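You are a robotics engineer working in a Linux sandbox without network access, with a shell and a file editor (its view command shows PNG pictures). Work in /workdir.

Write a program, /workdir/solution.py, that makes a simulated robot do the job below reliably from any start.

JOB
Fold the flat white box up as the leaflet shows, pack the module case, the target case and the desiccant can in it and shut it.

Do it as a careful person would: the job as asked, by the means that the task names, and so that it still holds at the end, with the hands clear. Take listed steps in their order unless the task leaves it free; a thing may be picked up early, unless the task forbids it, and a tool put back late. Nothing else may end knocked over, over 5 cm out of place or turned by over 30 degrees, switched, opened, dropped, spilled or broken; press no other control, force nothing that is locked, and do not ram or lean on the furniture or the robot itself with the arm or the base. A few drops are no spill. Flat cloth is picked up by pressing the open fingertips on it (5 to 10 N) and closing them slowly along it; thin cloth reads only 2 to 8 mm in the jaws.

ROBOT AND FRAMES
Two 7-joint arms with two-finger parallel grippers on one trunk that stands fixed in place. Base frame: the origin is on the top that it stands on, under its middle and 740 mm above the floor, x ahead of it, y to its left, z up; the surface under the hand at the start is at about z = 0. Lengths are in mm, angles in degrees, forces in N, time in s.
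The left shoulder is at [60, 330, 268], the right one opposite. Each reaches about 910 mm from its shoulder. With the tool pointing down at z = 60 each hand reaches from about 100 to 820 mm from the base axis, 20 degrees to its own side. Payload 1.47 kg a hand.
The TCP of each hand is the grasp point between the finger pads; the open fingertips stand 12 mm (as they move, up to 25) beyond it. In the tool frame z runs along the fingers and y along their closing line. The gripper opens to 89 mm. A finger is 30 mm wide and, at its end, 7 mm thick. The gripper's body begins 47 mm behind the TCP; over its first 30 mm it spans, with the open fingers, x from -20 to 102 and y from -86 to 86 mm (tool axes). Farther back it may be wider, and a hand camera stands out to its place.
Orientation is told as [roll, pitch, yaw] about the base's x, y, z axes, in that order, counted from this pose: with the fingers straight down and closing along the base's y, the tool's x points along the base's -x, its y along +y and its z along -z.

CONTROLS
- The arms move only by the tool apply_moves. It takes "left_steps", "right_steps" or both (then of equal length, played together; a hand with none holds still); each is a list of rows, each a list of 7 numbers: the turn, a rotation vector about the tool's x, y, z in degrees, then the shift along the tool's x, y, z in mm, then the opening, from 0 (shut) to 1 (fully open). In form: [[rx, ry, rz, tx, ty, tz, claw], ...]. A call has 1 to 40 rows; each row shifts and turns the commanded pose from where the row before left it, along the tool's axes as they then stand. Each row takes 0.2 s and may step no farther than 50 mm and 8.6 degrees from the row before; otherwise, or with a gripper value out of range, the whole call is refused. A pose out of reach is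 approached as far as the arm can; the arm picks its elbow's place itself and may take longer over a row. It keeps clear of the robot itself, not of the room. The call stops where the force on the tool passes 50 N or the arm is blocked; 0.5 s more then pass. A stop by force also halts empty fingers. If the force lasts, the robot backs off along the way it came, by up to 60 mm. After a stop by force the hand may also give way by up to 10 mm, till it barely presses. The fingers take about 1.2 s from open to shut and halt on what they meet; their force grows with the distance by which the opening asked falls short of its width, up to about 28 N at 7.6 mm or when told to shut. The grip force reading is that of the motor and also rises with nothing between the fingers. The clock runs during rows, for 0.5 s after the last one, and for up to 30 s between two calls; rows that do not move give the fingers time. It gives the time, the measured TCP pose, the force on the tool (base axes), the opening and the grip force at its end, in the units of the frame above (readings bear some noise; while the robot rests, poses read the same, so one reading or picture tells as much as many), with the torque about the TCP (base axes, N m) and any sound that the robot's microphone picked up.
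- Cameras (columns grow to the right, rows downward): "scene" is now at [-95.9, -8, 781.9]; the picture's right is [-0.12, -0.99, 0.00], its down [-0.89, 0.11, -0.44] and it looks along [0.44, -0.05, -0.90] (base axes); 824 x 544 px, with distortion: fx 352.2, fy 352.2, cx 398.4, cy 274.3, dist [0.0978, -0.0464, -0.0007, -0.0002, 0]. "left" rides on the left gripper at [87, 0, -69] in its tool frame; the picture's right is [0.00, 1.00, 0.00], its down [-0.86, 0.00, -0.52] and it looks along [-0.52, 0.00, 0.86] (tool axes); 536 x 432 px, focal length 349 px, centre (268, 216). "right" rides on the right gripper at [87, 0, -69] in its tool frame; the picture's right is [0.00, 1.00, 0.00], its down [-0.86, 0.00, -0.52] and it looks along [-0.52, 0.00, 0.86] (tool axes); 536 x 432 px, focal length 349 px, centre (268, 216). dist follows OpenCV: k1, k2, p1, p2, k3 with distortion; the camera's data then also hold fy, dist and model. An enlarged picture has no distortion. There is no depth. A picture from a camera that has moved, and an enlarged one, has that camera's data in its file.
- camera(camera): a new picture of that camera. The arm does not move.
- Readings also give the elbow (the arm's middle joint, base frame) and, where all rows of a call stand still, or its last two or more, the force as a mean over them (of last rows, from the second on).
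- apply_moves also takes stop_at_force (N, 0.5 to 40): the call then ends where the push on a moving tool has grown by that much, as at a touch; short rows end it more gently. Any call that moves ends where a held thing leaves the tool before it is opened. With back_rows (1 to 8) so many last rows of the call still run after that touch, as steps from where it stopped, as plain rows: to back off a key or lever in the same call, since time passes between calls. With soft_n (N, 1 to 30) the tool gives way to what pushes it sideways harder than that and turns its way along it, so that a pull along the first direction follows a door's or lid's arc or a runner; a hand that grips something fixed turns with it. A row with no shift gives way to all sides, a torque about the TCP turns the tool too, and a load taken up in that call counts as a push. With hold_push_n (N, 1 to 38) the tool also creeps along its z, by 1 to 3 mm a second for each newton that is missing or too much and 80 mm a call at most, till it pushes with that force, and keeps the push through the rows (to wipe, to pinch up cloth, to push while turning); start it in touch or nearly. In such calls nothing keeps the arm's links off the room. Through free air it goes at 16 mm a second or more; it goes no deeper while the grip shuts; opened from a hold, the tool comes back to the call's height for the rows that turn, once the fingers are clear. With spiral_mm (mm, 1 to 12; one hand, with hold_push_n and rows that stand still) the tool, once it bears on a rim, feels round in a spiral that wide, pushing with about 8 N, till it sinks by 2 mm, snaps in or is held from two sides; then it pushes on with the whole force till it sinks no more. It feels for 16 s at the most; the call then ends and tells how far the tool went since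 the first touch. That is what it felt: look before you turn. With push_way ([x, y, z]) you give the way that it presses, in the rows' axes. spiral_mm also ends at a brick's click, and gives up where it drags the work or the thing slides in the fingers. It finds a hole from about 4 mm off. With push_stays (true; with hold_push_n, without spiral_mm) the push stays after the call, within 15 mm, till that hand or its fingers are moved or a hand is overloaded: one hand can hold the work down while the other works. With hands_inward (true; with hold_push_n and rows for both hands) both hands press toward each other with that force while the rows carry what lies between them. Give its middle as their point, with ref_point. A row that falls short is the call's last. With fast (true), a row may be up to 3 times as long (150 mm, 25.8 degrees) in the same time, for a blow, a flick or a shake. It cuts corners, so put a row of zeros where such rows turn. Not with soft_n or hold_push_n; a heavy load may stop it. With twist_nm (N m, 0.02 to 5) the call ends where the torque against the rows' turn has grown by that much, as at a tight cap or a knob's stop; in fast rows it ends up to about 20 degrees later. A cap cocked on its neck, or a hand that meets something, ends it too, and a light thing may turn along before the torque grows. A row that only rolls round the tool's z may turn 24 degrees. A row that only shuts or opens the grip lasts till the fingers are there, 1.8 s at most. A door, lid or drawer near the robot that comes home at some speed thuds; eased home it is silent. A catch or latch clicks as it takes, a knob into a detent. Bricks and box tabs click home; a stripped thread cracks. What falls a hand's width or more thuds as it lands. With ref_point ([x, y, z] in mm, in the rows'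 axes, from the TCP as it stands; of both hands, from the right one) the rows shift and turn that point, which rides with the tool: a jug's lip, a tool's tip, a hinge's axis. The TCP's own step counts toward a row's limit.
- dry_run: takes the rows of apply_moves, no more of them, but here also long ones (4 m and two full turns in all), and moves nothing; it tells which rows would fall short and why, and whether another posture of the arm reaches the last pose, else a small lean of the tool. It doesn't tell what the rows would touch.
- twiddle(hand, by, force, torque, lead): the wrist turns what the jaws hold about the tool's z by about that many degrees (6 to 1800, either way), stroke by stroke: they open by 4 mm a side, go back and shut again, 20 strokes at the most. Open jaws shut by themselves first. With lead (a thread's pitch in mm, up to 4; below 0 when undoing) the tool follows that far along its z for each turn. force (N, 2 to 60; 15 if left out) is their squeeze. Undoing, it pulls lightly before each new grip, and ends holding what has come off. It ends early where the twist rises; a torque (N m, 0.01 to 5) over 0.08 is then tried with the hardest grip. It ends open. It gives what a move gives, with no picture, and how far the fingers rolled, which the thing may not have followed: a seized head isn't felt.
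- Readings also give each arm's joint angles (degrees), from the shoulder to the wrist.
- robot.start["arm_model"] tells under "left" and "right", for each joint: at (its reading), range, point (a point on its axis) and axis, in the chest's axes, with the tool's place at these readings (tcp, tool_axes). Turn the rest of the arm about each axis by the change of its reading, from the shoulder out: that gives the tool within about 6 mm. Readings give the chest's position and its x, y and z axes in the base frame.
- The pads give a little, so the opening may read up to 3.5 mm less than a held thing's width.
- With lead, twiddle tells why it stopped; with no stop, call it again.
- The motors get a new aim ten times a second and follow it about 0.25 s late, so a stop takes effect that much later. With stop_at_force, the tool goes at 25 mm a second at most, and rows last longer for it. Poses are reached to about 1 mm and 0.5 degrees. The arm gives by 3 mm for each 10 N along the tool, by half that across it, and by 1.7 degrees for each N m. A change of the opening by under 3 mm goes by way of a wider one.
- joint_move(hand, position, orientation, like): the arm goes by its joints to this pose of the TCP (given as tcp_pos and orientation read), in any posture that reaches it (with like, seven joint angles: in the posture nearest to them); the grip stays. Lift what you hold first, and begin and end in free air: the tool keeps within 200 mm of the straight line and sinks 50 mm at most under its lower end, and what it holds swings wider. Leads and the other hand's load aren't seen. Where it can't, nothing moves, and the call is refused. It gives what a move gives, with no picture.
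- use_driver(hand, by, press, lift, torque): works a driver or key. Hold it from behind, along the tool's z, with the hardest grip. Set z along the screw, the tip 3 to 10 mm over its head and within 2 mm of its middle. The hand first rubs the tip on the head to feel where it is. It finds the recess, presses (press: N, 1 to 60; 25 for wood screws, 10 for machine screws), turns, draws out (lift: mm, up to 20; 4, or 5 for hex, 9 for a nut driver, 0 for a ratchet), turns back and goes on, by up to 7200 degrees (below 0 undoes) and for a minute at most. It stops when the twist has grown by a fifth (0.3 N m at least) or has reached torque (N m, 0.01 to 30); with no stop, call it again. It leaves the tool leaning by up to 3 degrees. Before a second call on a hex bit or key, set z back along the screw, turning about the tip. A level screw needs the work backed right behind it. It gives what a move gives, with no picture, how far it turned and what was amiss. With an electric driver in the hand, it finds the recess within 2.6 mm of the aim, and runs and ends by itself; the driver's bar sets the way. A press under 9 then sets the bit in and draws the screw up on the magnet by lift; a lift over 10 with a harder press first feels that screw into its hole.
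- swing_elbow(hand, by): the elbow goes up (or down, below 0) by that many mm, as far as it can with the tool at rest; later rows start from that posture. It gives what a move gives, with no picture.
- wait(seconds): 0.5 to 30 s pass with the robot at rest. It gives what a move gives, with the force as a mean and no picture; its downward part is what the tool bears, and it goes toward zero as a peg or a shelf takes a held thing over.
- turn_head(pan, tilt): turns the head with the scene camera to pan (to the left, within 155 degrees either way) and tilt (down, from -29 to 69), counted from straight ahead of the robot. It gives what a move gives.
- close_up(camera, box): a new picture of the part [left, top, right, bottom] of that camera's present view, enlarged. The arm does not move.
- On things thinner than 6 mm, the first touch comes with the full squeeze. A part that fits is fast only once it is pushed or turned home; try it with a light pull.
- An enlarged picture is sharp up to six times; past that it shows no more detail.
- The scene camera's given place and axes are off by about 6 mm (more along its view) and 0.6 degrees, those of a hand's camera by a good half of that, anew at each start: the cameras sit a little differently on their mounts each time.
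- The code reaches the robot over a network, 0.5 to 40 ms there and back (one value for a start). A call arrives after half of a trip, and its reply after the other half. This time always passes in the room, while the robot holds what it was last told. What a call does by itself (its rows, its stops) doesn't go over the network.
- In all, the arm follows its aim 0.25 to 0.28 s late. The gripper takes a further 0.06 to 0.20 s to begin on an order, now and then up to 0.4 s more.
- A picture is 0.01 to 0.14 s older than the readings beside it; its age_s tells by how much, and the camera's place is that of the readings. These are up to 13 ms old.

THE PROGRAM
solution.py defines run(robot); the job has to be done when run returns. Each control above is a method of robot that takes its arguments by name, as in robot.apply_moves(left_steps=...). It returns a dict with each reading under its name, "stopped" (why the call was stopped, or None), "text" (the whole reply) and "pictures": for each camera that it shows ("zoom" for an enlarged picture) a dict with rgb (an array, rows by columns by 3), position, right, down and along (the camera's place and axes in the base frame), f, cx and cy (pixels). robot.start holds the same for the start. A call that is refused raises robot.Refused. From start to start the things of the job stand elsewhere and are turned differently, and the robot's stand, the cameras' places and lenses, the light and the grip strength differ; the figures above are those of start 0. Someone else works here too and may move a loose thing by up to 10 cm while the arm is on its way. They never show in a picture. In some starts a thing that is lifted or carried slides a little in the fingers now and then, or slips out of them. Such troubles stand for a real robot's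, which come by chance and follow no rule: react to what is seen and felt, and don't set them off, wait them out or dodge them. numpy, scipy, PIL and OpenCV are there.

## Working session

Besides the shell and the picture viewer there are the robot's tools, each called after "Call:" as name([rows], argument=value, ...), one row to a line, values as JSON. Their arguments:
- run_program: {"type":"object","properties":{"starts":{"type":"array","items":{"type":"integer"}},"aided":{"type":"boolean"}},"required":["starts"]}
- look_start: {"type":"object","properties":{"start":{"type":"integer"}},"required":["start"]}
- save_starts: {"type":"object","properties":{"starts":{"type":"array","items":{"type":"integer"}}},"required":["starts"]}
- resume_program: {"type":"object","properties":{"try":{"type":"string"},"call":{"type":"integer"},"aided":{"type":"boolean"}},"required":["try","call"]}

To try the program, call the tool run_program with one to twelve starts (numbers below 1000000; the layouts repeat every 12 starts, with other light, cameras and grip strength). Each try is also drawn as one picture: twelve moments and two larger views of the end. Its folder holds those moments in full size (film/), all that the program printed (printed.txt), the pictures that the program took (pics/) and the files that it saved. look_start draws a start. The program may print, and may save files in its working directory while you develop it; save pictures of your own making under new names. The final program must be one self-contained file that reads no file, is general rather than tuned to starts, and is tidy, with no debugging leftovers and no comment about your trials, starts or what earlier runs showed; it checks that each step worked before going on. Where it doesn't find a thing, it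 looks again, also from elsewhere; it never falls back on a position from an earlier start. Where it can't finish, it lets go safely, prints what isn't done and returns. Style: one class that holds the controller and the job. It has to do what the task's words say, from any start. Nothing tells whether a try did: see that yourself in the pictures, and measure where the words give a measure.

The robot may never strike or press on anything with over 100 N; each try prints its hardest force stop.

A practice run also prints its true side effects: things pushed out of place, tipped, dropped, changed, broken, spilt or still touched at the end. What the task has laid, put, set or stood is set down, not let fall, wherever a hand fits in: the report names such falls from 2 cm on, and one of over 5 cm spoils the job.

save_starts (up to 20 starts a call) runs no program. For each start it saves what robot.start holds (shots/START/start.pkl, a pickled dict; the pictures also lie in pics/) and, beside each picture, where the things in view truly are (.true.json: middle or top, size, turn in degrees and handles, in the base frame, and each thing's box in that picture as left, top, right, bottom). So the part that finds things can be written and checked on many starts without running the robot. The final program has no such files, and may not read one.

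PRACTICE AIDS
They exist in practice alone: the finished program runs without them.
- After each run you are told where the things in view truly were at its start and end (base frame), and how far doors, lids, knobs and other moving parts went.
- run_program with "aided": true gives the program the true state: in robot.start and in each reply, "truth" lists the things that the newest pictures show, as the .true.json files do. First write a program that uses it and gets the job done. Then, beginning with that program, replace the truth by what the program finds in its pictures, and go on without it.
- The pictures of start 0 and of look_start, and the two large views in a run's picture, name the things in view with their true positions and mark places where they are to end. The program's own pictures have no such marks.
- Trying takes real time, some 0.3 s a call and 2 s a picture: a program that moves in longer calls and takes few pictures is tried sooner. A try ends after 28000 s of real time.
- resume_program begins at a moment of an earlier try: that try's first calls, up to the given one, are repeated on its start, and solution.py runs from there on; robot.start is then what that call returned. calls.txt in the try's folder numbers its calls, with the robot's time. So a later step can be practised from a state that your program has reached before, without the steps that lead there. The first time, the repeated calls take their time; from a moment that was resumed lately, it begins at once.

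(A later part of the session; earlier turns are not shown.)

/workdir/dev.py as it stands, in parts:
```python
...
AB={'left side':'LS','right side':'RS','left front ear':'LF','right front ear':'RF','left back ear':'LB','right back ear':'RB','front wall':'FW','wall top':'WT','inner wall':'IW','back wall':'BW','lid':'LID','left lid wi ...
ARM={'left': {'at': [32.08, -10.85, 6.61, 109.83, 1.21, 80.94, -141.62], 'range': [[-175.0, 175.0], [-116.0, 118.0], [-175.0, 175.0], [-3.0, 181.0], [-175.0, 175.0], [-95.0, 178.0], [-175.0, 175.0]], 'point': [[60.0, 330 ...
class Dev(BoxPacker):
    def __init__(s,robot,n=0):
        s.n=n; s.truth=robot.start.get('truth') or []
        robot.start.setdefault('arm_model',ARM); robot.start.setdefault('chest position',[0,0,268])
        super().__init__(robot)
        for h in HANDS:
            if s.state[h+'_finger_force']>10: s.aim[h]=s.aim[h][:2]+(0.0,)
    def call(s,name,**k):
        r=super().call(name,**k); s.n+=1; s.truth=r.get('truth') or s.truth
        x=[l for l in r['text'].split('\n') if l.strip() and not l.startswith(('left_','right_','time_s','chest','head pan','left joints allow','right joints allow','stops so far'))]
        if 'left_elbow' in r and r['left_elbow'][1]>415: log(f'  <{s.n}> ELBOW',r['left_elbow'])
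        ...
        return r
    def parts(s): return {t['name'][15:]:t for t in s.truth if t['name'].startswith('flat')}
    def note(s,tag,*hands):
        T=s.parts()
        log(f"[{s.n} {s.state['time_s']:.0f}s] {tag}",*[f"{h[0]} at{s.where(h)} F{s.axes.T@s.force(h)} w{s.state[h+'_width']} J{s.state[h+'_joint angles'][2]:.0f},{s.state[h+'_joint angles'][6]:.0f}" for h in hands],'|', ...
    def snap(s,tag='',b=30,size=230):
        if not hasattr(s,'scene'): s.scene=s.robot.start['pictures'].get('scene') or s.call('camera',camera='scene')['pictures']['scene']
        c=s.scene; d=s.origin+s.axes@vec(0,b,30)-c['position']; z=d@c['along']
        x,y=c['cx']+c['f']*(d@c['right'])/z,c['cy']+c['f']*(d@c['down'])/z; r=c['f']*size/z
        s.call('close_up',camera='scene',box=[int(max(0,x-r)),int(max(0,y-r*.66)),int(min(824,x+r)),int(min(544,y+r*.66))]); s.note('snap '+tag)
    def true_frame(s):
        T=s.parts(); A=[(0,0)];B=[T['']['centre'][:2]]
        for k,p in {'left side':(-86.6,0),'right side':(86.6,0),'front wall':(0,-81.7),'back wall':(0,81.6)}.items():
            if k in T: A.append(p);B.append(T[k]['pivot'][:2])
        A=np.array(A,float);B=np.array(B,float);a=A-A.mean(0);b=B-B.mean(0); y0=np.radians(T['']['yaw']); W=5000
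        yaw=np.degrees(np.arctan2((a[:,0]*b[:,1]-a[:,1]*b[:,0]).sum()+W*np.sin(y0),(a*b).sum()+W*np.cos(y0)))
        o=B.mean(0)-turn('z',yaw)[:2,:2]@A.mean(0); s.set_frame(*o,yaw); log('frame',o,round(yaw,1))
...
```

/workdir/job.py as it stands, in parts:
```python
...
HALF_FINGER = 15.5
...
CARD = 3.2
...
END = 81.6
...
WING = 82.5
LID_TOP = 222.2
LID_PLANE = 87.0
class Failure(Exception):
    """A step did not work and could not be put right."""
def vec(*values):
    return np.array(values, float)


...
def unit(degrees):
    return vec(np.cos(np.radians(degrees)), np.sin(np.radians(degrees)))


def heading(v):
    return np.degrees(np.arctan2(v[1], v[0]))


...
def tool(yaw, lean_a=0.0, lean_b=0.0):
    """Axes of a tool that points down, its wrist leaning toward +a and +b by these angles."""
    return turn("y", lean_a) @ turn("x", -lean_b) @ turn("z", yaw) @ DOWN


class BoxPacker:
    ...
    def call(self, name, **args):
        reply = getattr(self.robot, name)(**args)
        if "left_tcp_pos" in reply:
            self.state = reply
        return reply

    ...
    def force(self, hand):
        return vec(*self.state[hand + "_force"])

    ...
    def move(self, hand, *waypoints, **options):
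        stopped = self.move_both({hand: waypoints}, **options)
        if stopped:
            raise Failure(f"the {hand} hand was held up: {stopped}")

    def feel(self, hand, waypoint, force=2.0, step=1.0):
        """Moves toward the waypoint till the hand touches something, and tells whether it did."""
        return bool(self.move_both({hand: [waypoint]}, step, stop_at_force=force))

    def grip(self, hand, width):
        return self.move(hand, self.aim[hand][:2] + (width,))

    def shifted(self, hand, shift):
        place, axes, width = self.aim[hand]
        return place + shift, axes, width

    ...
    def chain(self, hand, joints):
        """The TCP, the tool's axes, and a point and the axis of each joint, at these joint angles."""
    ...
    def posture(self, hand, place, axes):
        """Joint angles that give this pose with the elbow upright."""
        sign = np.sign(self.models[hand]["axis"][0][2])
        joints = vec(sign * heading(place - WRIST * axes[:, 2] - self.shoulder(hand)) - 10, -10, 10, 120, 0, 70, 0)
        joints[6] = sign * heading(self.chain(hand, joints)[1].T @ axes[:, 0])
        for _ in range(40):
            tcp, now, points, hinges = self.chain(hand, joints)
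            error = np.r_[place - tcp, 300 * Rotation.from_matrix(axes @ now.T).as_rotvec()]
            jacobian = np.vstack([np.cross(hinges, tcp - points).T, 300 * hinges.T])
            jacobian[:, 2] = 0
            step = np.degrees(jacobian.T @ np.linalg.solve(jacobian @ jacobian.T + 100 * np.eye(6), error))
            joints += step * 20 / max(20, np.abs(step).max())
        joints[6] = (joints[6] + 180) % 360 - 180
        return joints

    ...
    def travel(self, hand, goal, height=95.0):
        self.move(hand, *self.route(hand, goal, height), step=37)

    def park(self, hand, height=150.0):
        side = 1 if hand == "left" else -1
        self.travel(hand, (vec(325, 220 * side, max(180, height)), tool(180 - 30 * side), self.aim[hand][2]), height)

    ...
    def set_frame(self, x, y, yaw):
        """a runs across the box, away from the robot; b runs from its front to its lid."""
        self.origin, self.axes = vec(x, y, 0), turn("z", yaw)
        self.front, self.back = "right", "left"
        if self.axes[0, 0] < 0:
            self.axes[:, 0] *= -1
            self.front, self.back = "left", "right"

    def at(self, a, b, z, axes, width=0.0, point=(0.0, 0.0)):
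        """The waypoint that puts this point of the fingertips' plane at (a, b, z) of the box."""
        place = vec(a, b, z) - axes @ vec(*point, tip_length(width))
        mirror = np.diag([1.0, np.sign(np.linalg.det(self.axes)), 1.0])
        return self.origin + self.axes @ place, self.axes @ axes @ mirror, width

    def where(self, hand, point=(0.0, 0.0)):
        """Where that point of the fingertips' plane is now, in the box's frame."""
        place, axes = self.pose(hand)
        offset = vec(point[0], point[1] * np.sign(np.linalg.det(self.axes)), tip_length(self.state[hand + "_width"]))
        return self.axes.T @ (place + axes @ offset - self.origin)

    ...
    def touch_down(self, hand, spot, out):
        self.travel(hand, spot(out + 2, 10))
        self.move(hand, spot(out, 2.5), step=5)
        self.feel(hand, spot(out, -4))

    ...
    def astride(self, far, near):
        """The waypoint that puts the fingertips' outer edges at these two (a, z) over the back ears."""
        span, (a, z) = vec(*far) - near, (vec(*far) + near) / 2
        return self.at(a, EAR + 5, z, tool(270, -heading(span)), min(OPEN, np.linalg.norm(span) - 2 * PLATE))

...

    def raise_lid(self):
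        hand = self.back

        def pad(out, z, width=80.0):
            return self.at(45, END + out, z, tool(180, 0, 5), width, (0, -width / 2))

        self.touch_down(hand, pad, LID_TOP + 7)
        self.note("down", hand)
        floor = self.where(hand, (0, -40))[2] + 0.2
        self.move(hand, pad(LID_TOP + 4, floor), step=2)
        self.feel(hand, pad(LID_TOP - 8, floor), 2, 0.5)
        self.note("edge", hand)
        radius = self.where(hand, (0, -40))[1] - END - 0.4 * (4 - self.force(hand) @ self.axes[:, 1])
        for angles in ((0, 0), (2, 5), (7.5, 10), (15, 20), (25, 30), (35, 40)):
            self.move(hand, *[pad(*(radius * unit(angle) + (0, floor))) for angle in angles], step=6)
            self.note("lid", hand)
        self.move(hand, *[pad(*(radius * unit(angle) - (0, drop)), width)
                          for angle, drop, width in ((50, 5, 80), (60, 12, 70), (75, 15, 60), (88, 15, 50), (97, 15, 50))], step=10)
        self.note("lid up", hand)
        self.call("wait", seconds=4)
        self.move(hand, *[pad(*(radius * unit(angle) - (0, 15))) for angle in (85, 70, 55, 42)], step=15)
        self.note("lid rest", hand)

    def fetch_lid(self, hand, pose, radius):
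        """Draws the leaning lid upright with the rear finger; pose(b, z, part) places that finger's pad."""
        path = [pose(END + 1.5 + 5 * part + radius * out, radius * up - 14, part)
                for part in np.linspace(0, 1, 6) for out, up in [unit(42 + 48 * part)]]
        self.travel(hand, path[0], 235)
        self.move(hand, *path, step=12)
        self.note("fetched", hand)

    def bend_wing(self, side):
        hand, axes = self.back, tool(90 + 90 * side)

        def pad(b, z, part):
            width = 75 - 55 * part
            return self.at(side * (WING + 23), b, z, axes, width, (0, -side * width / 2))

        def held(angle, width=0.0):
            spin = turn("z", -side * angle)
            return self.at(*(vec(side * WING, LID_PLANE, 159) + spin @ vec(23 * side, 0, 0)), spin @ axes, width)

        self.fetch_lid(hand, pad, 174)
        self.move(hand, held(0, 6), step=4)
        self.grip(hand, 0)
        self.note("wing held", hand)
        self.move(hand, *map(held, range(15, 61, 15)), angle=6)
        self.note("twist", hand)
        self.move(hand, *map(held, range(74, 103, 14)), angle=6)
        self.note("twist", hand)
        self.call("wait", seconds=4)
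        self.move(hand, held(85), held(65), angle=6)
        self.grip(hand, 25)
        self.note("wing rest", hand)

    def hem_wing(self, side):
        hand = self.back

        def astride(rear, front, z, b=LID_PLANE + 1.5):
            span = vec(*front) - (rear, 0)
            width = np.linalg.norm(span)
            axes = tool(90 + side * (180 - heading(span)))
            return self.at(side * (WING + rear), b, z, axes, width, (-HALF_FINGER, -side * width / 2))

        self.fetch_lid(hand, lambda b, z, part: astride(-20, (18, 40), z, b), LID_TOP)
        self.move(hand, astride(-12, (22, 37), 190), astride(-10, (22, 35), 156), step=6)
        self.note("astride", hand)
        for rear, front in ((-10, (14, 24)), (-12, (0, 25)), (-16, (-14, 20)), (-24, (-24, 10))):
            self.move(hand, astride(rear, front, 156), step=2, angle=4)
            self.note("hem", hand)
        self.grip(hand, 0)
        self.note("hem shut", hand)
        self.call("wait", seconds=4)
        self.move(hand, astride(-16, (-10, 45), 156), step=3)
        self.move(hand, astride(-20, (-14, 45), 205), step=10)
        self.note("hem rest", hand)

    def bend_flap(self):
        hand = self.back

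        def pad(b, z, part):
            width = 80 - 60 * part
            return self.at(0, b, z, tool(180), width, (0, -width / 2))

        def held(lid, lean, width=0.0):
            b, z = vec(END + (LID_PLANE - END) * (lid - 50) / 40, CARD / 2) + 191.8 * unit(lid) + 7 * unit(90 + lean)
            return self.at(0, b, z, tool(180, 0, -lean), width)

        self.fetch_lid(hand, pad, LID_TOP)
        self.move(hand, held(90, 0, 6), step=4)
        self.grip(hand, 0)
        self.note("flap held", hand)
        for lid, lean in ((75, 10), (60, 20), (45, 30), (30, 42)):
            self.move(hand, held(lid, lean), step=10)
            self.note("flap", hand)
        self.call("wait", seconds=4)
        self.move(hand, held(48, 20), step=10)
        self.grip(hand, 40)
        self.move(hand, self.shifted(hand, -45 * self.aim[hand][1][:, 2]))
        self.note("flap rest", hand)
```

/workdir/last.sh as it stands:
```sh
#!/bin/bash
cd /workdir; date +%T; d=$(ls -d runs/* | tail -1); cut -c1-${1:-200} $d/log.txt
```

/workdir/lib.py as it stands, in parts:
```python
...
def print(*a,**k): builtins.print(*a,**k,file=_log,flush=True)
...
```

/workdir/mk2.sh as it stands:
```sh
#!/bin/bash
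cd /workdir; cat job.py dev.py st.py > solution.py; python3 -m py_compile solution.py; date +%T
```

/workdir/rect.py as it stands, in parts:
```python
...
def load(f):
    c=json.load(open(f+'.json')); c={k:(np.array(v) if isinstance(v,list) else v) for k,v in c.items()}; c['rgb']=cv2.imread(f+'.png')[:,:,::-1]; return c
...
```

Call:
resume_program(try="039_start5", call=161, aided=true)

```text
start 5: the program ran to its end; ended at 459 s after 46 calls; force stops 0; side effects: sample box front is still touched; sample box inner is still touched; picture: runs/041_start5/film.png
truly, at the start (base frame, mm): flat white box middle [151.0, 62.0, 2.0], turned 4.0 degrees; module case middle [413.0, -608.0, 10.0], turned -53.0 degrees; flat white box inside top [151.0, 63.0, 3.0], turned 4.0 degrees; target case middle [367.0, -454.0, 11.0], turned -54.0 degrees; desiccant can middle [248.0, -412.0, 16.0], turned 45.0 degrees; leaflet middle [507.0, 48.0, 133.0], turned -96.0 degrees; flat white box right front ear middle [264.0, -33.0, 2.0], turned to 0.0 degrees (shut 90.0, open 0.0); flat white box right side middle [257.0, 69.0, 2.0], turned to 0.0 degrees (shut 90.0, open 0.0); flat white box inner wall middle [162.0, -85.0, 2.0], turned to 0.0 degrees (shut 90.0, open 0.0); flat white box wall top middle [160.0, -62.0, 2.0], turned to 0.0 degrees (shut 90.0, open 0.0); flat white box front wall middle [158.0, -39.0, 2.0], turned to -0.0 degrees (shut 90.0, open 0.0); hex key middle [499.0, -352.0, 1.0], turned -78.0 degrees; flat white box right back ear middle [249.0, 170.0, 2.0], turned to 0.0 degrees (shut 90.0, open 0.0); test socket middle [182.0, -979.0, 6.0], turned -84.0 degrees; test socket middle [100.0, -979.0, 6.0], turned -95.0 degrees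; hex key middle [259.0, -412.0, 2.0], turned -104.0 degrees
truly, at the end (base frame, mm): flat white box middle [256.0, -69.0, 2.0], turned 0.0 degrees; module case middle [413.0, -608.0, 10.0], turned -53.0 degrees; flat white box inside top [256.0, -68.0, 3.0], turned 0.0 degrees; target case middle [367.0, -454.0, 11.0], turned -54.0 degrees; desiccant can middle [248.0, -412.0, 16.0], turned 45.0 degrees; flat white box inner wall middle [256.0, -145.0, 22.0], turned to 98.5 degrees (shut 90.0, open 0.0); flat white box front wall middle [256.0, -151.0, 21.0], turned to 89.5 degrees (shut 90.0, open 0.0); flat white box wall top middle [256.0, -148.0, 41.0], turned to 82.1 degrees (shut 90.0, open 0.0); flat white box left front ear middle [193.0, -148.0, 22.0], turned to 89.5 degrees (shut 90.0, open 0.0); flat white box right front ear middle [319.0, -148.0, 22.0], turned to 89.5 degrees (shut 90.0, open 0.0); flat white box left side middle [169.0, -70.0, 21.0], turned to 88.4 degrees (shut 90.0, open 0.0); flat white box right side middle [343.0, -69.0, 21.0], turned to 88.4 degrees (shut 90.0, open 0.0); flat white box left back ear middle [191.0, 11.0, 22.0], turned to 83.5 degrees (shut 90.0, open 0.0); flat white box right back ear middle [321.0, 14.0, 22.0], turned to 77.6 degrees (shut 90.0, open 0.0); flat white box back wall middle [255.0, 32.0, 2.0], turned to -0.0 degrees (shut 90.0, open 0.0); flat white box left lid wing middle [158.0, 130.0, 2.0], turned to 0.0 degrees (shut 90.0, open 0.0)
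truly, parts that move: flat white box right front ear turns from 90 (shut) to 0 (open) degrees: 0 at the start, 0 to 89.5 on the way, 89.5 at the end; flat white box right side turns from 90 (shut) to 0 (open) degrees: 0 at the start, 0 to 88.4 on the way, 88.4 at the end; flat white box inner wall turns from 90 (shut) to 0 (open) degrees: 0 at the start, 0 to 99.1 on the way, 98.5 at the end; flat white box wall top turns from 90 (shut) to 0 (open) degrees: 0 at the start, 0 to 82.1 on the way, 82.1 at the end; flat white box front wall turns from 90 (shut) to 0 (open) degrees: -0 at the start, -0 to 89.9 on the way, 89.5 at the end; flat white box right back ear turns from 90 (shut) to 0 (open) degrees: 0 at the start, 0 to 77.7 on the way, 77.6 at the end; flat white box back wall turns from 90 (shut) to 0 (open) degrees: 0.2 at the start, -0.2 to 0.2 on the way, -0 at the end; flat white box left back ear turns from 90 (shut) to 0 (open) degrees: 83.6 at the start, 83.5 to 83.6 on the way, 83.5 at the end
```

```bash
cd /workdir && ./last.sh 240 | sed -E 's/(LS|RS)=.*IW=[0-9]+//'
```

```text
15:49:31
[163 362s] snap  |  [251, 10, 1] 0.0 0
frame [251.4   9.6] -0.3
[167 368s] front held r at[ -0.6 -78.5   7.9] F[-0.   0.1  0.6] w9.1 J6,54 |  [251, 10, 2] 0.0 0
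[169 372s] slid r at[ -0.1 -79.    7.3] F[-2.3 -2.5  9.8] w9.1 J1,42 |  [255, -71, 2] 0.0 0
[170 372s] snap  |  [255, -71, 2] 0.0 0
frame [255.2 -70.6] 0.1
[173 377s] down l at[ 47.1 271.    3.9] F[-0.  -1.3 -0.1] w79.5 J-9,16 |  [256, -70, 2] 0.0 0
[175 380s] edge l at[ 43.4 266.1   3.8] F[0.  0.1 0.4] w79.7 J-8,17 |  [256, -70, 2] 0.0 0
[176 381s] lid l at[ 45.  264.6   4. ] F[0.3 1.5 0. ] w80.1 J-8,18 |  [256, -70, 2] 0.0 0
[177 382s] lid l at[ 45.3 263.8  23.5] F[-0.2  2.1  0. ] w80.1 J-6,21 |  LID=3 [256, -70, 2] 0.0 0
[178 384s] lid l at[ 45.6 260.4  43.4] F[-0.6  1.2  0.6] w80.5 J-5,23 |  LID=6 [256, -70, 2] 0.0 0
[179 386s] lid l at[ 45.2 250.4  80.7] F[0.9 1.  0.5] w79.9 J-3,26 |  LID=10 [256, -70, 2] 0.0 0
[180 388s] lid l at[ 45.6 233.4 115.5] F[-0.2 -0.5  0.9] w79.3 J-1,29 |  [256, -70, 2] 0.0 0
[181 390s] lid l at[ 46.8 211.  147.6] F[ 0.9 -0.  -0.5] w79.3 J1,32 |  [256, -70, 2] 0.0 0
[182 395s] lid up l at[ 45.9  28.2 208.8] F[0.  0.4 0. ] w49.8 J16,52 |  [256, -70, 2] 0.0 0
[184 404s] lid rest l at[ 46.8 205.9 137.4] F[ 0.3 -0.2  0. ] w80.0 J2,32 |  [256, -70, 2] 0.0 0
[185 404s] snap  |  [256, -70, 2] 0.0 0
[187 409s] fetched l at[107.5  75.4 160.8] F[0.3 0.4 0.6] w20.3 J12,47 |  [256, -70, 2] 0.0 0
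[189 412s] wing held l at[107.1  84.3 160.4] F[-0.1  0.4 -0.4] w0.0 J12,46 |  [256, -70, 2] 0.0 0
[190 414s] twist l at[ 96.   65.  160.3] F[-0.2 -0.6 -0.2] w0.0 J13,-11 |  [256, -70, 2] 0.0 0
[191 417s] twist l at[ 79.4  62.3 160.2] F[ 0.1 -0.3 -0.2] w0.0 J13,-52 |  [256, -70, 2] 0.0 0
[194 424s] wing rest l at[ 93.4  64.8 158.6] F[-0.4 -0.9 -0.1] w24.6 J13,-16 |  [256, -70, 2] 0.0 0
[195 424s] snap  |  [256, -70, 2] 0.0 0
[197 434s] fetched l at[ 92.8  77.3 208.2] F[ 0.9 -0.1 -0.1] w55.1 J24,90 |  [256, -69, 2] 0.0 0
[198 437s] astride l at[ 99.6  79.8 157.2] F[-0.1  0.1  1. ] w47.4 J24,89 |  [256, -69, 2] 0.0 0
[199 438s] hem l at[ 95.8  85.9 157.2] F[ 0.5  0.9 -0.2] w33.9 J24,91 |  [256, -69, 2] 0.0 0
[200 440s] hem l at[ 90.6  80.9 157. ] F[-0.1  0.9  0. ] w28.2 J23,73 |  [256, -69, 2] 0.0 0
[201 443s] hem l at[ 83.4  78.8 157.1] F[ 0.2  0.4 -0.6] w20.4 J23,53 |  [256, -69, 2] 0.0 0
[202 445s] hem l at[ 74.1  81.9 156.9] F[0.9 0.3 0.4] w10.0 J23,48 |  [256, -69, 2] 0.0 0
[203 446s] hem shut l at[ 74.1  82.  157.5] F[-0.7 -0.9 -2. ] w0.1 J23,48 |  [256, -69, 2] 0.0 0
[206 454s] hem rest l at[ 81.3  65.4 206. ] F[ 0.5 -0.5  0.6] w45.5 J23,56 |  [256, -69, 2] 0.0 0
  <207> ELBOW [-13.4, 468.4, 522.3]
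  <207> the left forearm leant on something, up to 27 N | stopped in row 25 (left hand): the arm was blocked (forearm on something outside); the commanded pose is now the measured one
FAIL the left hand was held up: stopped in row 25 (left hand): the arm was blocked (forearm on something outside); the commanded pose is now the measured one
```

```bash
cd /workdir && cat > off.py <<'E'
import re,numpy as np
exec(open('job.py').read())
np.set_printoptions(precision=1,suppress=True,linewidth=170)
ARM=eval(re.search(r'^ARM=(.*)$',open('dev.py').read(),re.M)[1])
c=BoxPacker.__new__(BoxPacker); c.models=ARM; c.chest=vec(0,0,268)
def elbow(h,w):
    j=c.posture(h,w[0],w[1]); return c.chain(h,j)[2][3],j
E
cat > t.py <<'E'
from off import *
for y0 in (-70,-85,-110):
  c.set_frame(255,y0,0)
  for b,z,lean in ((212,210,0),(212,175,-15),(212,175,-25),(212,102,-25),(200,165,-25),(150,150,-12),(87,160,0),(87,205,0),(212,175,-32)):
    print(y0,b,z,lean,*elbow('left',c.at(-105,b,z,tool(0,0,lean),75,(0,37))))
E
python3 t.py; python3 - <<'E'
import json,glob
for k in range(12):
    seen={}
    for f in glob.glob(f'/workdir/shots/{k}/pics/*.true.json')+glob.glob(f'/workdir/shots/{k+12}/pics/*.true.json'):
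        for t in json.load(open(f))['things']:
            if not t['name'].startswith('flat white box ') and 'socket' not in t['name']: seen[(t['name'],round(t.get('centre',t.get('middle'))[0]))]=t
    print(k,' | '.join(f"{n[:6]} {[round(x) for x in t.get('centre',t.get('middle'))[:2]]} {round(t['yaw'])}" for (n,_),t in sorted(seen.items())))
print([t for t in seen.values() if t['name'] in('hex key','leaflet')])
E
```

```text
-70 212 210 0 [-52.7 480.  499.1] [  55.9  -49.    10.   155.5    7.9   73.3 -119.8]
-70 212 175 -15 [  2.1 418.3 546.3] [  61.7  -30.7   10.   150.9   -0.1   73.5 -110.3]
-70 212 175 -25 [ 28.9 373.  560.9] [  64.   -20.1   10.   144.6   -3.9   79.2 -105.8]
-70 212 102 -25 [ 48.1 333.6 565.4] [  64.3  -11.6   10.   150.6   -5.3   65.  -103.1]
-70 200 165 -25 [ 36.7 357.9 563.5] [  64.6  -16.8   10.   143.5   -4.1   77.1 -104.6]
-70 150 150 -12 [ 33.3 364.8 562.4] [  64.5  -18.3   10.   145.5   -0.2   64.1 -106.2]
-70 87 160 0 [ 35.3 361.7 563. ] [  65.2  -17.6   10.   143.4    3.7   54.  -107.4]
-70 87 205 0 [ 27.8 376.8 560.2] [  64.6  -20.9   10.   138.4    4.    62.2 -107.9]
-70 212 175 -32 [ 45.2 340.4 565.1] [  65.4  -13.    10.   140.3   -5.9   83.6 -103.2]
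-85 212 210 0 [-40.6 470.2 510.6] [  57.4  -45.4   10.   153.7    7.5   71.4 -118. ]
-85 212 175 -15 [ 11.  404.7 552. ] [  62.6  -27.4   10.   148.6   -0.3   72.6 -109. ]
-85 212 175 -25 [ 36.1 359.2 563.3] [  64.7  -17.1   10.   142.    -4.    79.  -104.7]
-85 212 102 -25 [ 54.4 320.5 565.5] [  64.9   -8.8   10.   147.8   -5.5   65.1 -102.2]
-85 200 165 -25 [ 43.5 344.2 564.9] [  65.3  -13.8   10.   140.8   -4.2   77.  -103.7]
-85 150 150 -12 [ 40.2 351.  564.3] [  65.2  -15.3   10.   142.8   -0.6   63.8 -105.1]
-85 87 160 0 [ 42.  347.9 564.6] [  65.8  -14.6   10.   140.7    3.1   53.7 -106.4]
-85 87 205 0 [ 34.8 363.1 562.8] [  65.3  -17.8   10.   135.8    3.5   61.8 -106.8]
-85 212 175 -32 [ 51.4 326.9 565.5] [  66.   -10.1   10.   137.5   -6.    83.7 -102.3]
-110 212 210 0 [-22.2 451.6 527. ] [  59.5  -39.5   10.   150.5    6.8   68.7 -115.3]
-110 212 175 -15 [ 24.5 381.7 559. ] [  63.9  -22.    10.   144.5   -0.7   71.6 -107. ]
-110 212 175 -25 [ 47.1 336.5 565.3] [  65.8  -12.2   10.   137.4   -4.2   78.8 -103.2]
-110 212 102 -25 [ 63.8 299.1 564.1] [  65.9   -4.3   10.   143.    -5.8   65.6 -100.8]
-110 200 165 -25 [ 53.7 321.6 565.5] [  66.3   -9.    10.   136.1   -4.5   77.1 -102.2]
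-110 150 150 -12 [ 50.8 328.3 565.5] [  66.2  -10.4   10.   138.2   -1.2   63.7 -103.5]
-110 87 160 0 [ 52.1 325.2 565.5] [  66.7   -9.7   10.   136.1    2.1   53.5 -104.7]
-110 87 205 0 [ 45.5 340.4 565.2] [  66.4  -12.9   10.   131.4    2.5   61.4 -105.1]
-110 212 175 -32 [ 60.9 304.7 564.6] [  67.    -5.4   10.   132.6   -6.1   84.  -101. ]
0 desicc [308, -312] -43 | flat w [139, 170] -176 | hex ke [259, -212] -104 | hex ke [499, -152] -78 | leafle [448, 248] -84 | module [517, -288] -38 | target [329, -383] -169
1 desicc [579, -316] 58 | flat w [175, -138] 37 | hex ke [352, -381] -115 | hex ke [499, -352] -78 | leafle [503, -39] -87 | module [255, -563] 169 | target [280, -410] -169
2 desicc [256, -283] 160 | flat w [176, 149] -161 | hex ke [291, -230] -135 | hex ke [499, -152] -78 | leafle [491, 256] -95 | module [510, -83] 142 | target [387, -248] 95
3 desicc [185, -421] -39 | flat w [214, -83] 35 | hex ke [482, -310] -97 | leafle [498, 105] -82 | module [507, -382] -86 | target [227, -336] -117
4 desicc [459, -373] 17 | flat w [159, 160] 18 | hex ke [259, -312] -104 | hex ke [478, -217] -100 | leafle [514, 74] -95 | module [597, -381] 93 | target [460, -285] -125
5 desicc [248, -412] 45 | flat w [151, 62] 4 | hex ke [259, -412] -104 | hex ke [499, -352] -78 | leafle [507, 48] -96 | module [413, -608] -53 | target [366, -454] -54 | target [367, -454] -54
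6 desicc [314, -497] -151 | flat w [132, 174] -7 | hex ke [259, -412] -104 | hex ke [499, -352] -78 | leafle [498, 17] -89 | module [563, -504] -82 | target [432, -290] 116
7 desicc [332, -225] -134 | flat w [215, 29] 167 | hex ke [259, -412] -104 | hex ke [499, -352] -78 | leafle [504, -22] -93 | module [397, -433] 74 | module [398, -433] 74 | target [289, -375] -14
8 desicc [530, -240] 120 | flat w [164, 176] 174 | hex ke [259, -262] -104 | hex ke [494, -199] -47 | leafle [498, 138] -86 | module [374, -217] -60 | target [432, -399] 115
9 desicc [585, -246] 151 | flat w [177, 50] 47 | hex ke [259, -212] -104 | hex ke [499, -152] -78 | leafle [510, 189] -91 | module [452, -343] 175 | target [250, -393] 74
10 desicc [362, 78] 161 | flat w [214, 250] 180 | hex ke [499, -152] -78 | leafle [505, 130] -93 | module [420, -355] -120
11 desicc [473, -305] 104 | flat w [194, 20] 36 | hex ke [259, -412] -104 | hex ke [499, -352] -78 | leafle [495, -37] -83 | module [460, -548] 173
[{'name': 'leaflet', 'centre': [495.0, -37.0, 133.0], 'size': [420.0, 193.0, 265.0], 'yaw': -83.0, 'tilt': 0, 'foot_top_z': [0.0, 265.0], 'box': [0, 1, 536, 432]}, {'name': 'hex key', 'centre': [259.0, -412.0, 2.0], 'size': [95.0, 36.0, 3.0], 'yaw': -104.0, 'tilt': 0, 'foot_top_z': [0.0, 3.0], 'handles': [[245.0, -399.0, 2.0]]}, {'name': 'hex key', 'centre': [499.0, -352.0, 1.0], 'size': [95.0, 36.0, 2.0], 'yaw': -78.0, 'tilt': 0, 'foot_top_z': [0.0, 3.0], 'handles': [[481.0, -346.0, 1.0]]}]
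```

```bash
cd /workdir && python3 - <<'E'
s=open('job.py').read()
s=s.replace('''    def grip(self, hand, width):''','''    def lean_on(self, hand, way, force, most):
        """Edges along this way, by that many mm at most, till the hand pushes with this force."""
        gone = step = 0.0
        for _ in range(14):
            self.move(hand, *[self.shifted(hand, step * way)] * 6)
            gone += step
            missing = force + self.force(hand) @ way
            if abs(missing) < 0.6 or gone > most:
                return gone <= most
            step = np.clip(0.45 * missing, -2, 2)
        return False

    def grip(self, hand, width):''')
s=s.replace('''        self.move(hand, pad(LID_TOP + 4, floor), step=2)
        self.feel(hand, pad(LID_TOP - 8, floor), 2, 0.5)
        self.note("edge", hand)
        radius = self.where(hand, (0, -40))[1] - END - 0.4 * (4 - self.force(hand) @ self.axes[:, 1])
        for angles in ((0, 0), (2, 5), ''','''        self.move(hand, pad(LID_TOP + 1, floor), step=2)
        if not self.lean_on(hand, -self.axes[:, 1], 4.5, 10):
            raise Failure("the lid's edge was not found")
        self.note("edge", hand)
        radius = (self.aim[hand][0] - pad(0, floor)[0]) @ self.axes[:, 1]
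        for angles in ((2, 5), ''')
i=s.index('    def fetch_lid('); j=s.index('    def bend_wing(')
s=s[:i]+'''    def fetch_lid(self, a, radius, yaw, widths, point):
        """Hooks the rear finger behind the leaning lid, that far from the floor's crease, and draws it upright.

        point(width) is the place on that finger that bears on the lid."""
        def hook(angle, rise, part):
            width = widths[0] + part * (widths[1] - widths[0])
            b, z = radius * unit(angle) + (END + 1.5 + 5 * part, rise)
            return self.at(a, b, z, tool(yaw, 0, (angle - 90) / 2.2), width, point(width))

        self.travel(self.back, hook(90, 20, 0), 240)
        self.move(self.back, *[hook(angle, 30, 0) for angle in (75, 60, 44)])
        self.move(self.back, *[hook(44 + 46 * part, -12, part) for part in np.linspace(0, 1, 6)], step=12)
        self.note("fetched", self.back)

'''+s[j:]
s=s.replace('''        def pad(b, z, part):
            width = 75 - 55 * part
            return self.at(side * (WING + 23), b, z, axes, width, (0, -side * width / 2))

''','')
s=s.replace("self.fetch_lid(hand, pad, 174)","self.fetch_lid(side * (WING + 23), 174, 90 + 90 * side, (80, 20), lambda width: (0, -side * width / 2))")
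s=s.replace("self.fetch_lid(hand, lambda b, z, part: astride(-20, (18, 40), z, b), LID_TOP)","self.fetch_lid(side * (WING - 22), LID_TOP, 90 + 120 * side, (70, 55), lambda width: (-HALF_FINGER, -side * width / 2))")
s=s.replace('''        def pad(b, z, part):
            width = 80 - 60 * part
            return self.at(0, b, z, tool(180), width, (0, -width / 2))

''','')
s=s.replace("self.fetch_lid(hand, pad, LID_TOP)","self.fetch_lid(0, LID_TOP, 180, (80, 20), lambda width: (0, -width / 2))")
open('job.py','w').write(s)
s=open('dev.py').read()
s=s.replace("""if k in T and abs(T[k]['now'])>1.5)""","""if k in T and abs(T[k]['now'])>1.5 and a in s.show),*[a+'?' for k,a in AB.items() if k not in T and a in s.show]""")
s=s.replace("class Dev(BoxPacker):\n","class Dev(BoxPacker):\n    show=list(AB.values())\n")
open('dev.py','w').write(s)
E
cat > st.py <<'E'
def stage(robot):
    c=Dev(robot,169); c.origin=vec(255,-70,0); c.snap(b=100); c.true_frame(); c.show='BW LID LW RW FL'.split()
    c.raise_lid(); c.snap(b=100)
    c.bend_wing(1); c.snap(b=100); c.hem_wing(1)
    c.bend_wing(-1); c.hem_wing(-1)
    c.bend_flap(); c.park('left',240); c.snap(b=100)
E
./mk2.sh; sed -n 160,175p runs/041_start5/calls.txt | cut -c1-150
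```

```text
15:51:58
160 356.1 s apply_moves
161 361.6 s wait
162 361.6 s camera
163 361.7 s close_up
164 362.6 s apply_moves
165 365.6 s apply_moves
166 366.9 s apply_moves
167 368.3 s apply_moves
168 370.8 s apply_moves
169 371.9 s apply_moves
170 372.0 s close_up
171 374.3 s apply_moves
172 375.2 s apply_moves
173 376.9 s apply_moves
174 377.9 s apply_moves
175 380.0 s apply_moves
```

```bash
cd /workdir && python3 - <<'E'
s=open('dev.py').read()
s=s.replace("""    def parts(s): return {t['name'][15:]:t for t in s.truth if t['name'].startswith('flat')}""","""    def parts(s):
        T={t['name'][15:]:t for t in s.truth if t['name'].startswith('flat')}
        if 'back wall' not in T and 'lid' in T:
            p=s.axes.T@(vec(*T['lid']['pivot'])-s.origin); T['back wall']={'now':heading((p[1]-END,p[2]-1.6))}
        return T""").replace("if k in T: A.append(p)","if k in T and 'pivot' in T[k]: A.append(p)")
open('dev.py','w').write(s)
E
./mk2.sh
```

```text
15:52:05
```

Call:
resume_program(try="041_start5", call=169, aided=true)

```text
start 5: the program ran to its end; ended at 462 s after 42 calls; force stops 0; side effects: sample box front is still touched; sample box inner is still touched; picture: runs/042_start5/film.png
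truly, at the start (base frame, mm): flat white box middle [151.0, 62.0, 2.0], turned 4.0 degrees; module case middle [413.0, -608.0, 10.0], turned -53.0 degrees; flat white box inside top [151.0, 63.0, 3.0], turned 4.0 degrees; target case middle [367.0, -454.0, 11.0], turned -54.0 degrees; desiccant can middle [248.0, -412.0, 16.0], turned 45.0 degrees; leaflet middle [507.0, 48.0, 133.0], turned -96.0 degrees; flat white box right front ear middle [264.0, -33.0, 2.0], turned to 0.0 degrees (shut 90.0, open 0.0); flat white box right side middle [257.0, 69.0, 2.0], turned to 0.0 degrees (shut 90.0, open 0.0); flat white box inner wall middle [162.0, -85.0, 2.0], turned to 0.0 degrees (shut 90.0, open 0.0); flat white box wall top middle [160.0, -62.0, 2.0], turned to 0.0 degrees (shut 90.0, open 0.0); flat white box front wall middle [158.0, -39.0, 2.0], turned to -0.0 degrees (shut 90.0, open 0.0); hex key middle [499.0, -352.0, 1.0], turned -78.0 degrees; flat white box right back ear middle [249.0, 170.0, 2.0], turned to 0.0 degrees (shut 90.0, open 0.0); test socket middle [182.0, -979.0, 6.0], turned -84.0 degrees; test socket middle [100.0, -979.0, 6.0], turned -95.0 degrees; hex key middle [259.0, -412.0, 2.0], turned -104.0 degrees
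truly, at the end (base frame, mm): flat white box middle [256.0, -70.0, 2.0], turned 0.0 degrees; module case middle [413.0, -608.0, 10.0], turned -53.0 degrees; flat white box inside top [256.0, -68.0, 3.0], turned 0.0 degrees; target case middle [367.0, -454.0, 11.0], turned -54.0 degrees; desiccant can middle [248.0, -412.0, 16.0], turned 45.0 degrees; flat white box inner wall middle [256.0, -145.0, 22.0], turned to 98.4 degrees (shut 90.0, open 0.0); flat white box front wall middle [256.0, -151.0, 21.0], turned to 89.5 degrees (shut 90.0, open 0.0); flat white box wall top middle [256.0, -148.0, 41.0], turned to 82.3 degrees (shut 90.0, open 0.0); flat white box left front ear middle [193.0, -148.0, 22.0], turned to 89.5 degrees (shut 90.0, open 0.0); flat white box right front ear middle [319.0, -148.0, 22.0], turned to 89.5 degrees (shut 90.0, open 0.0); flat white box left side middle [169.0, -70.0, 21.0], turned to 88.4 degrees (shut 90.0, open 0.0); flat white box right side middle [343.0, -69.0, 21.0], turned to 88.4 degrees (shut 90.0, open 0.0); flat white box left back ear middle [190.0, 11.0, 21.0], turned to 83.5 degrees (shut 90.0, open 0.0); flat white box right back ear middle [320.0, 14.0, 21.0], turned to 77.6 degrees (shut 90.0, open 0.0); flat white box back wall middle [255.0, 32.0, 2.0], turned to -0.0 degrees (shut 90.0, open 0.0); hex key middle [259.0, -412.0, 2.0], turned -104.0 degrees
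truly, parts that move: flat white box right front ear turns from 90 (shut) to 0 (open) degrees: 0 at the start, 0 to 89.5 on the way, 89.5 at the end; flat white box right side turns from 90 (shut) to 0 (open) degrees: 0 at the start, 0 to 88.4 on the way, 88.4 at the end; flat white box inner wall turns from 90 (shut) to 0 (open) degrees: 0 at the start, 0 to 99.1 on the way, 98.4 at the end; flat white box wall top turns from 90 (shut) to 0 (open) degrees: 0 at the start, 0 to 82.3 on the way, 82.3 at the end; flat white box front wall turns from 90 (shut) to 0 (open) degrees: -0 at the start, -0 to 89.8 on the way, 89.5 at the end; flat white box right back ear turns from 90 (shut) to 0 (open) degrees: 0 at the start, 0 to 77.7 on the way, 77.6 at the end; flat white box back wall turns from 90 (shut) to 0 (open) degrees: 0.2 at the start, -0.2 to 0.2 on the way, -0 at the end; flat white box left back ear turns from 90 (shut) to 0 (open) degrees: 83.6 at the start, 83.5 to 83.6 on the way, 83.5 at the end
```

```bash
cd /workdir && ./last.sh 240
```

```text
15:58:41
[171 372s] snap  | LS=88 RS=88 LF=90 RF=90 LB=84 RB=78 FW=90 WT=82 IW=99 LID? LW? RW? [255, -71, 2] 0.0 0
frame [255.2 -70.6] 0.1
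[174 376s] down l at[ 45.5 271.3   3.9] F[ 1.  -0.7  1.2] w79.4 J-9,16 |  [256, -70, 2] 0.0 0
[178 383s] edge l at[ 44.9 264.    3.6] F[-0.1  4.3  0.9] w80.9 J-8,19 |  [256, -70, 2] 0.0 0
[179 384s] lid l at[ 44.7 263.1  22.6] F[-0.1  3.1  0.6] w80.4 J-6,21 | BW=2 LID=3 [256, -71, 2] 0.0 0
[180 386s] lid l at[ 44.9 260.9  40.5] F[-0.3  3.6  0.9] w80.4 J-5,23 | BW=5 LID=5 [256, -71, 2] 0.0 0
[181 388s] lid l at[ 44.8 250.1  78.9] F[-0.2  3.6  1.3] w80.4 J-3,26 | BW=11 LID=11 [256, -71, 2] 0.0 0
[182 390s] lid l at[ 46.3 233.  114.5] F[0.5 0.1 0.6] w79.8 J-1,29 |  LW? [255, -71, 2] 0.0 0
[183 392s] lid l at[ 45.6 211.9 144.8] F[ 0.3 -0.  -0.4] w79.8 J1,32 |  LW? FL? [256, -70, 2] 0.0 0
[184 397s] lid up l at[ 45.5  29.5 206.1] F[0.3 0.5 0.4] w49.1 J16,52 |  LID? LW? RW? FL? [256, -70, 2] 0.0 0
[186 405s] lid rest l at[ 45.6 207.3 135.2] F[ 0.3  0.4 -0.3] w80.1 J1,32 |  LW? FL? [256, -70, 2] 0.0 0
[187 405s] snap  |  LW? FL? [256, -70, 2] 0.0 0
[190 414s] fetched l at[107.   78.  163.2] F[-0.3 -0.8  1.2] w20.1 J13,47 |  LID? LW? RW? FL? [256, -70, 2] 0.0 0
[192 416s] wing held l at[106.7  87.5 160.5] F[-0.9 -0.2 -0.4] w0.0 J12,46 |  LID? LW? RW? FL? [256, -70, 2] 0.0 0
[193 419s] twist l at[ 93.9  68.6 158.7] F[-0.1 -0.2  0.5] w0.0 J13,-11 |  LID? LW? RW? FL? [256, -70, 2] 0.0 0
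[194 421s] twist l at[ 78.7  65.5 159.5] F[-0.2  1.3  0.4] w0.0 J13,-52 |  LID? LW? RW? FL? [256, -70, 2] 0.0 0
[197 429s] wing rest l at[ 93.1  67.4 159.3] F[ 0.9 -0.4 -0.5] w24.6 J14,-16 |  LID? LW? RW? FL? [256, -70, 2] 0.0 0
[198 429s] snap  |  LID? LW? RW? FL? [256, -70, 2] 0.0 0
[201 440s] fetched l at[ 87.8  72.9 210.6] F[-0.9 -0.5 -0.4] w55.4 J15,78 |  LID? LW? RW? FL? [256, -70, 2] 0.0 0
[202 442s] astride l at[100.5  82.  156.1] F[-0.5 -0.7  0.3] w48.0 J15,89 |  LID? LW? RW? FL? [256, -69, 2] 0.0 0
[203 444s] hem l at[ 95.8  89.4 156.9] F[-0.1 -0.1  1.1] w34.0 J15,91 |  LID? LW? RW? FL? [256, -69, 2] 0.0 0
[204 446s] hem l at[ 91.   83.6 156.3] F[-0.6 -0.7 -0.6] w28.1 J15,73 |  LID? LW? RW? FL? [256, -69, 2] 0.0 0
[205 448s] hem l at[ 82.6  81.2 156. ] F[ 0.2  0.8 -0.3] w20.2 J15,54 |  LID? LW? RW? FL? [256, -69, 2] 0.0 0
[206 450s] hem l at[ 74.2  84.3 156.8] F[-0.3  0.7 -0.2] w10.2 J15,48 |  LID? LW? RW? FL? [256, -69, 2] 0.0 0
[207 450s] hem shut l at[ 74.2  84.2 157.4] F[-0.1  0.2  0.8] w0.0 J15,48 |  LID? LW? RW? FL? [256, -69, 2] 0.0 0
[210 458s] hem rest l at[ 80.2  69.2 207.2] F[1.  0.3 0. ] w44.9 J16,56 |  LID? LW? RW? FL? [256, -69, 2] 0.0 0
  <211> left hand out of reach, approached as far as the arm can: row 14 (row 14: the arm would meet the other arm; short by 6.0 mm and 7.0 degrees)
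  <211> SHORT [('left', array([98.7,  3.1, 30.8]), [45.4, -14.1, 15.5, 129.1, 4.0, 64.3, -19.2])]
FAIL the left hand was held up: the arm fell short
```

```bash
cd /workdir && python3 - <<'E'
s=open('job.py').read()
i=s.index('    def raise_lid(self):'); j=s.index('    def fetch_lid(')
s=s[:i]+'''    def on_flap(self, a, lid, lean, width=0.0):
        """The waypoint that holds the flap while the lid stands at this angle and the wrist leans back by that one."""
        b, z = vec(END, CARD / 2) + LID_FOLD * unit(lid) + 6 * unit(90 - lean)
        return self.at(a, b, z, tool(180, 0, lean), width, (0, min(0, (CARD - width) / 2)))

    def raise_lid(self):
        hand = self.back

        def pad(out, z, lean=5.0, under=0.0, width=80.0):
            b, z = (END + out, z + 1.5) - (under + 1.5) * unit(90 - lean)
            return self.at(45, b, z, tool(180, 0, lean), width, (0, -width / 2))

        self.touch_down(hand, pad, LID_TOP + 7)
        floor = self.where(hand, (0, -40))[2] + 0.2
        self.move(hand, pad(LID_TOP + 1, floor), step=2)
        if not self.lean_on(hand, -self.axes[:, 1], 4.5, 10):
            raise Failure("the lid's edge was not found")
        self.note("edge", hand)
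        radius = (self.aim[hand][0] - pad(0, floor)[0]) @ self.axes[:, 1]
        for angle, *rest in ((5, 5), (10, 20), (15, 35, 1, 60), (18, 35, 6, 50), (22, 35, 24, 40)):
            self.move(hand, pad(*(radius * unit(angle) + (0, floor)), *rest), step=6, angle=2)
            self.note("lid", hand)
        self.move(hand, self.on_flap(45, 19, 35, 12), self.on_flap(45, 22, 35, 3), step=3)
        self.grip(hand, 0)
        self.note("flap held", hand)
        for path in (((28, 35), (34, 35), (40, 35)), ((47, 35), (55, 35)), [(lid, 90 - lid) for lid in range(60, 95, 4)]):
            self.move(hand, *[self.on_flap(45, *pair) for pair in path], step=10)
            self.note("lid", hand)
        self.call("wait", seconds=4)
        self.move(hand, *[self.on_flap(45, lid, 90 - lid) for lid in range(88, 57, -5)], step=18)
        self.move(hand, self.on_flap(45, 55, 25, 50), step=6)
        self.note("lid rest", hand)
        self.move(hand, self.shifted(hand, -45 * self.aim[hand][1][:, 2]))
        self.note("lid rest", hand)

'''+s[j:]
s=s.replace("LID_TOP = 222.2","LID_FOLD = 191.8\nLID_TOP = 222.2")
s=s.replace("tool(90 + 90 * side)","tool(180)").replace("174, 90 + 90 * side, (80, 20), lambda width: (0, -side * width / 2))","174, 180, (80, 20))")
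s=s.replace("90 + 120 * side, (70, 55), lambda width: (-HALF_FINGER, -side * width / 2))","180 + 30 * side, (70, 55), -side * HALF_FINGER)")
s=s.replace("180, (80, 20), lambda width: (0, -width / 2))","180, (80, 20))")
s=s.replace("widths, point):","widths, corner=0.0):").replace("width, point(width))","width, (corner, -width / 2))")
s=s.replace(''' upright.

        point(width) is the place on that finger that bears on the lid."""''',' upright."""')
s=s.replace("axes = tool(90 + side * (180 - heading(span)))","axes = tool(180 + side * (90 - heading(span)))").replace("(-HALF_FINGER, -side * width / 2))","(-side * HALF_FINGER, -width / 2))")
s=s.replace("range(74, 103, 14)","range(72, 101, 14)")
open('job.py','w').write(s)
E
cat > st.py <<'E'
def stage(robot):
    c=Dev(robot,169); c.origin=vec(255,-70,0); c.snap(b=100); c.true_frame(); c.show='BW LID LW RW FL'.split()
    c.raise_lid(); c.snap(b=100)
    T=c.parts()
    if T.get('back wall',{'now':50})['now']<20: return
    c.bend_wing(1); c.snap(b=100); c.hem_wing(1)
    c.bend_wing(-1); c.hem_wing(-1)
    c.bend_flap(); c.park('left',240); c.snap(b=100)
E
./mk2.sh
```

```text
15:59:37
```

Call:
resume_program(try="041_start5", call=169, aided=true)

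```text
start 5: the program ran to its end; ended at 390 s after 13 calls; force stops 0; side effects: sample box front is still touched; sample box inner is still touched; sample box flap is still touched; picture: runs/043_start5/film.png
truly, at the start (base frame, mm): flat white box middle [151.0, 62.0, 2.0], turned 4.0 degrees; module case middle [413.0, -608.0, 10.0], turned -53.0 degrees; flat white box inside top [151.0, 63.0, 3.0], turned 4.0 degrees; target case middle [367.0, -454.0, 11.0], turned -54.0 degrees; desiccant can middle [248.0, -412.0, 16.0], turned 45.0 degrees; leaflet middle [507.0, 48.0, 133.0], turned -96.0 degrees; flat white box right front ear middle [264.0, -33.0, 2.0], turned to 0.0 degrees (shut 90.0, open 0.0); flat white box right side middle [257.0, 69.0, 2.0], turned to 0.0 degrees (shut 90.0, open 0.0); flat white box inner wall middle [162.0, -85.0, 2.0], turned to 0.0 degrees (shut 90.0, open 0.0); flat white box wall top middle [160.0, -62.0, 2.0], turned to 0.0 degrees (shut 90.0, open 0.0); flat white box front wall middle [158.0, -39.0, 2.0], turned to -0.0 degrees (shut 90.0, open 0.0); hex key middle [499.0, -352.0, 1.0], turned -78.0 degrees; flat white box right back ear middle [249.0, 170.0, 2.0], turned to 0.0 degrees (shut 90.0, open 0.0); test socket middle [182.0, -979.0, 6.0], turned -84.0 degrees; test socket middle [100.0, -979.0, 6.0], turned -95.0 degrees; hex key middle [259.0, -412.0, 2.0], turned -104.0 degrees
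truly, at the end (base frame, mm): flat white box middle [255.0, -72.0, 2.0], turned 0.0 degrees; module case middle [413.0, -608.0, 10.0], turned -53.0 degrees; flat white box inside top [255.0, -71.0, 3.0], turned 0.0 degrees; target case middle [367.0, -454.0, 11.0], turned -54.0 degrees; desiccant can middle [248.0, -412.0, 16.0], turned 45.0 degrees; flat white box wall top middle [255.0, -151.0, 41.0], turned to 81.7 degrees (shut 90.0, open 0.0); flat white box inner wall middle [255.0, -148.0, 22.0], turned to 98.9 degrees (shut 90.0, open 0.0); flat white box front wall middle [255.0, -154.0, 21.0], turned to 89.8 degrees (shut 90.0, open 0.0); flat white box lid flap middle [255.0, 211.0, 46.0], turned to 0.9 degrees (shut 90.0, open 0.0); flat white box left front ear middle [192.0, -151.0, 22.0], turned to 89.5 degrees (shut 90.0, open 0.0); flat white box right front ear middle [318.0, -151.0, 22.0], turned to 89.5 degrees (shut 90.0, open 0.0); flat white box lid middle [255.0, 122.0, 24.0], turned to 8.2 degrees (shut 90.0, open 0.0); flat white box right lid wing middle [352.0, 125.0, 25.0], turned to 0.0 degrees (shut 90.0, open 0.0); flat white box left side middle [168.0, -72.0, 21.0], turned to 88.4 degrees (shut 90.0, open 0.0); flat white box right side middle [342.0, -72.0, 21.0], turned to 88.4 degrees (shut 90.0, open 0.0); flat white box left back ear middle [190.0, 8.0, 21.0], turned to 83.6 degrees (shut 90.0, open 0.0)
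truly, parts that move: flat white box right front ear turns from 90 (shut) to 0 (open) degrees: 0 at the start, 0 to 89.5 on the way, 89.5 at the end; flat white box right side turns from 90 (shut) to 0 (open) degrees: 0 at the start, 0 to 88.4 on the way, 88.4 at the end; flat white box inner wall turns from 90 (shut) to 0 (open) degrees: 0 at the start, 0 to 99.1 on the way, 98.9 at the end; flat white box wall top turns from 90 (shut) to 0 (open) degrees: 0 at the start, 0 to 81.7 on the way, 81.7 at the end; flat white box front wall turns from 90 (shut) to 0 (open) degrees: -0 at the start, -0 to 89.8 on the way, 89.8 at the end; flat white box right back ear turns from 90 (shut) to 0 (open) degrees: 0 at the start, 0 to 77.7 on the way, 77.7 at the end; flat white box left side turns from 90 (shut) to 0 (open) degrees: 88.3 at the start, 88.3 to 88.4 on the way, 88.4 at the end; flat white box left back ear turns from 90 (shut) to 0 (open) degrees: 83.6 at the start, 83.6 to 83.6 on the way, 83.6 at the end
```

```bash
cd /workdir && ./last.sh 240
```

```text
16:02:04
[171 372s] snap  | LS=88 RS=88 LF=90 RF=90 LB=84 RB=78 FW=90 WT=82 IW=99 LID? LW? RW? [255, -71, 2] 0.0 0
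frame [255.2 -70.6] 0.1
[179 385s] edge l at[ 44.1 263.8   3.9] F[0.4 4.3 0.3] w80.7 J-8,18 |  [255, -71, 2] 0.0 0
[180 386s] lid l at[ 44.5 262.8  21.4] F[ 0.7  3.6 -0.3] w80.3 J-7,21 | BW=2 LID=3 [255, -71, 2] 0.0 0
[181 388s] lid l at[ 45.1 261.2  52.6] F[-0.3  5.4 -0.3] w81.3 J-23,-1 | BW=5 LID=6 [256, -71, 2] 0.0 0
  <182> ELBOW [-12.4, 428.0, 539.5]
  <182> the left forearm leant on something, up to 50 N | hardest press of base, trunk or arm so far: 45 N | stopped in row 8 (left hand): the arm was blocked (forearm on something outside); the commanded pose is now the measured one
FAIL the left hand was held up: stopped in row 8 (left hand): the arm was blocked (forearm on something outside); the commanded pose is now the measured one
```

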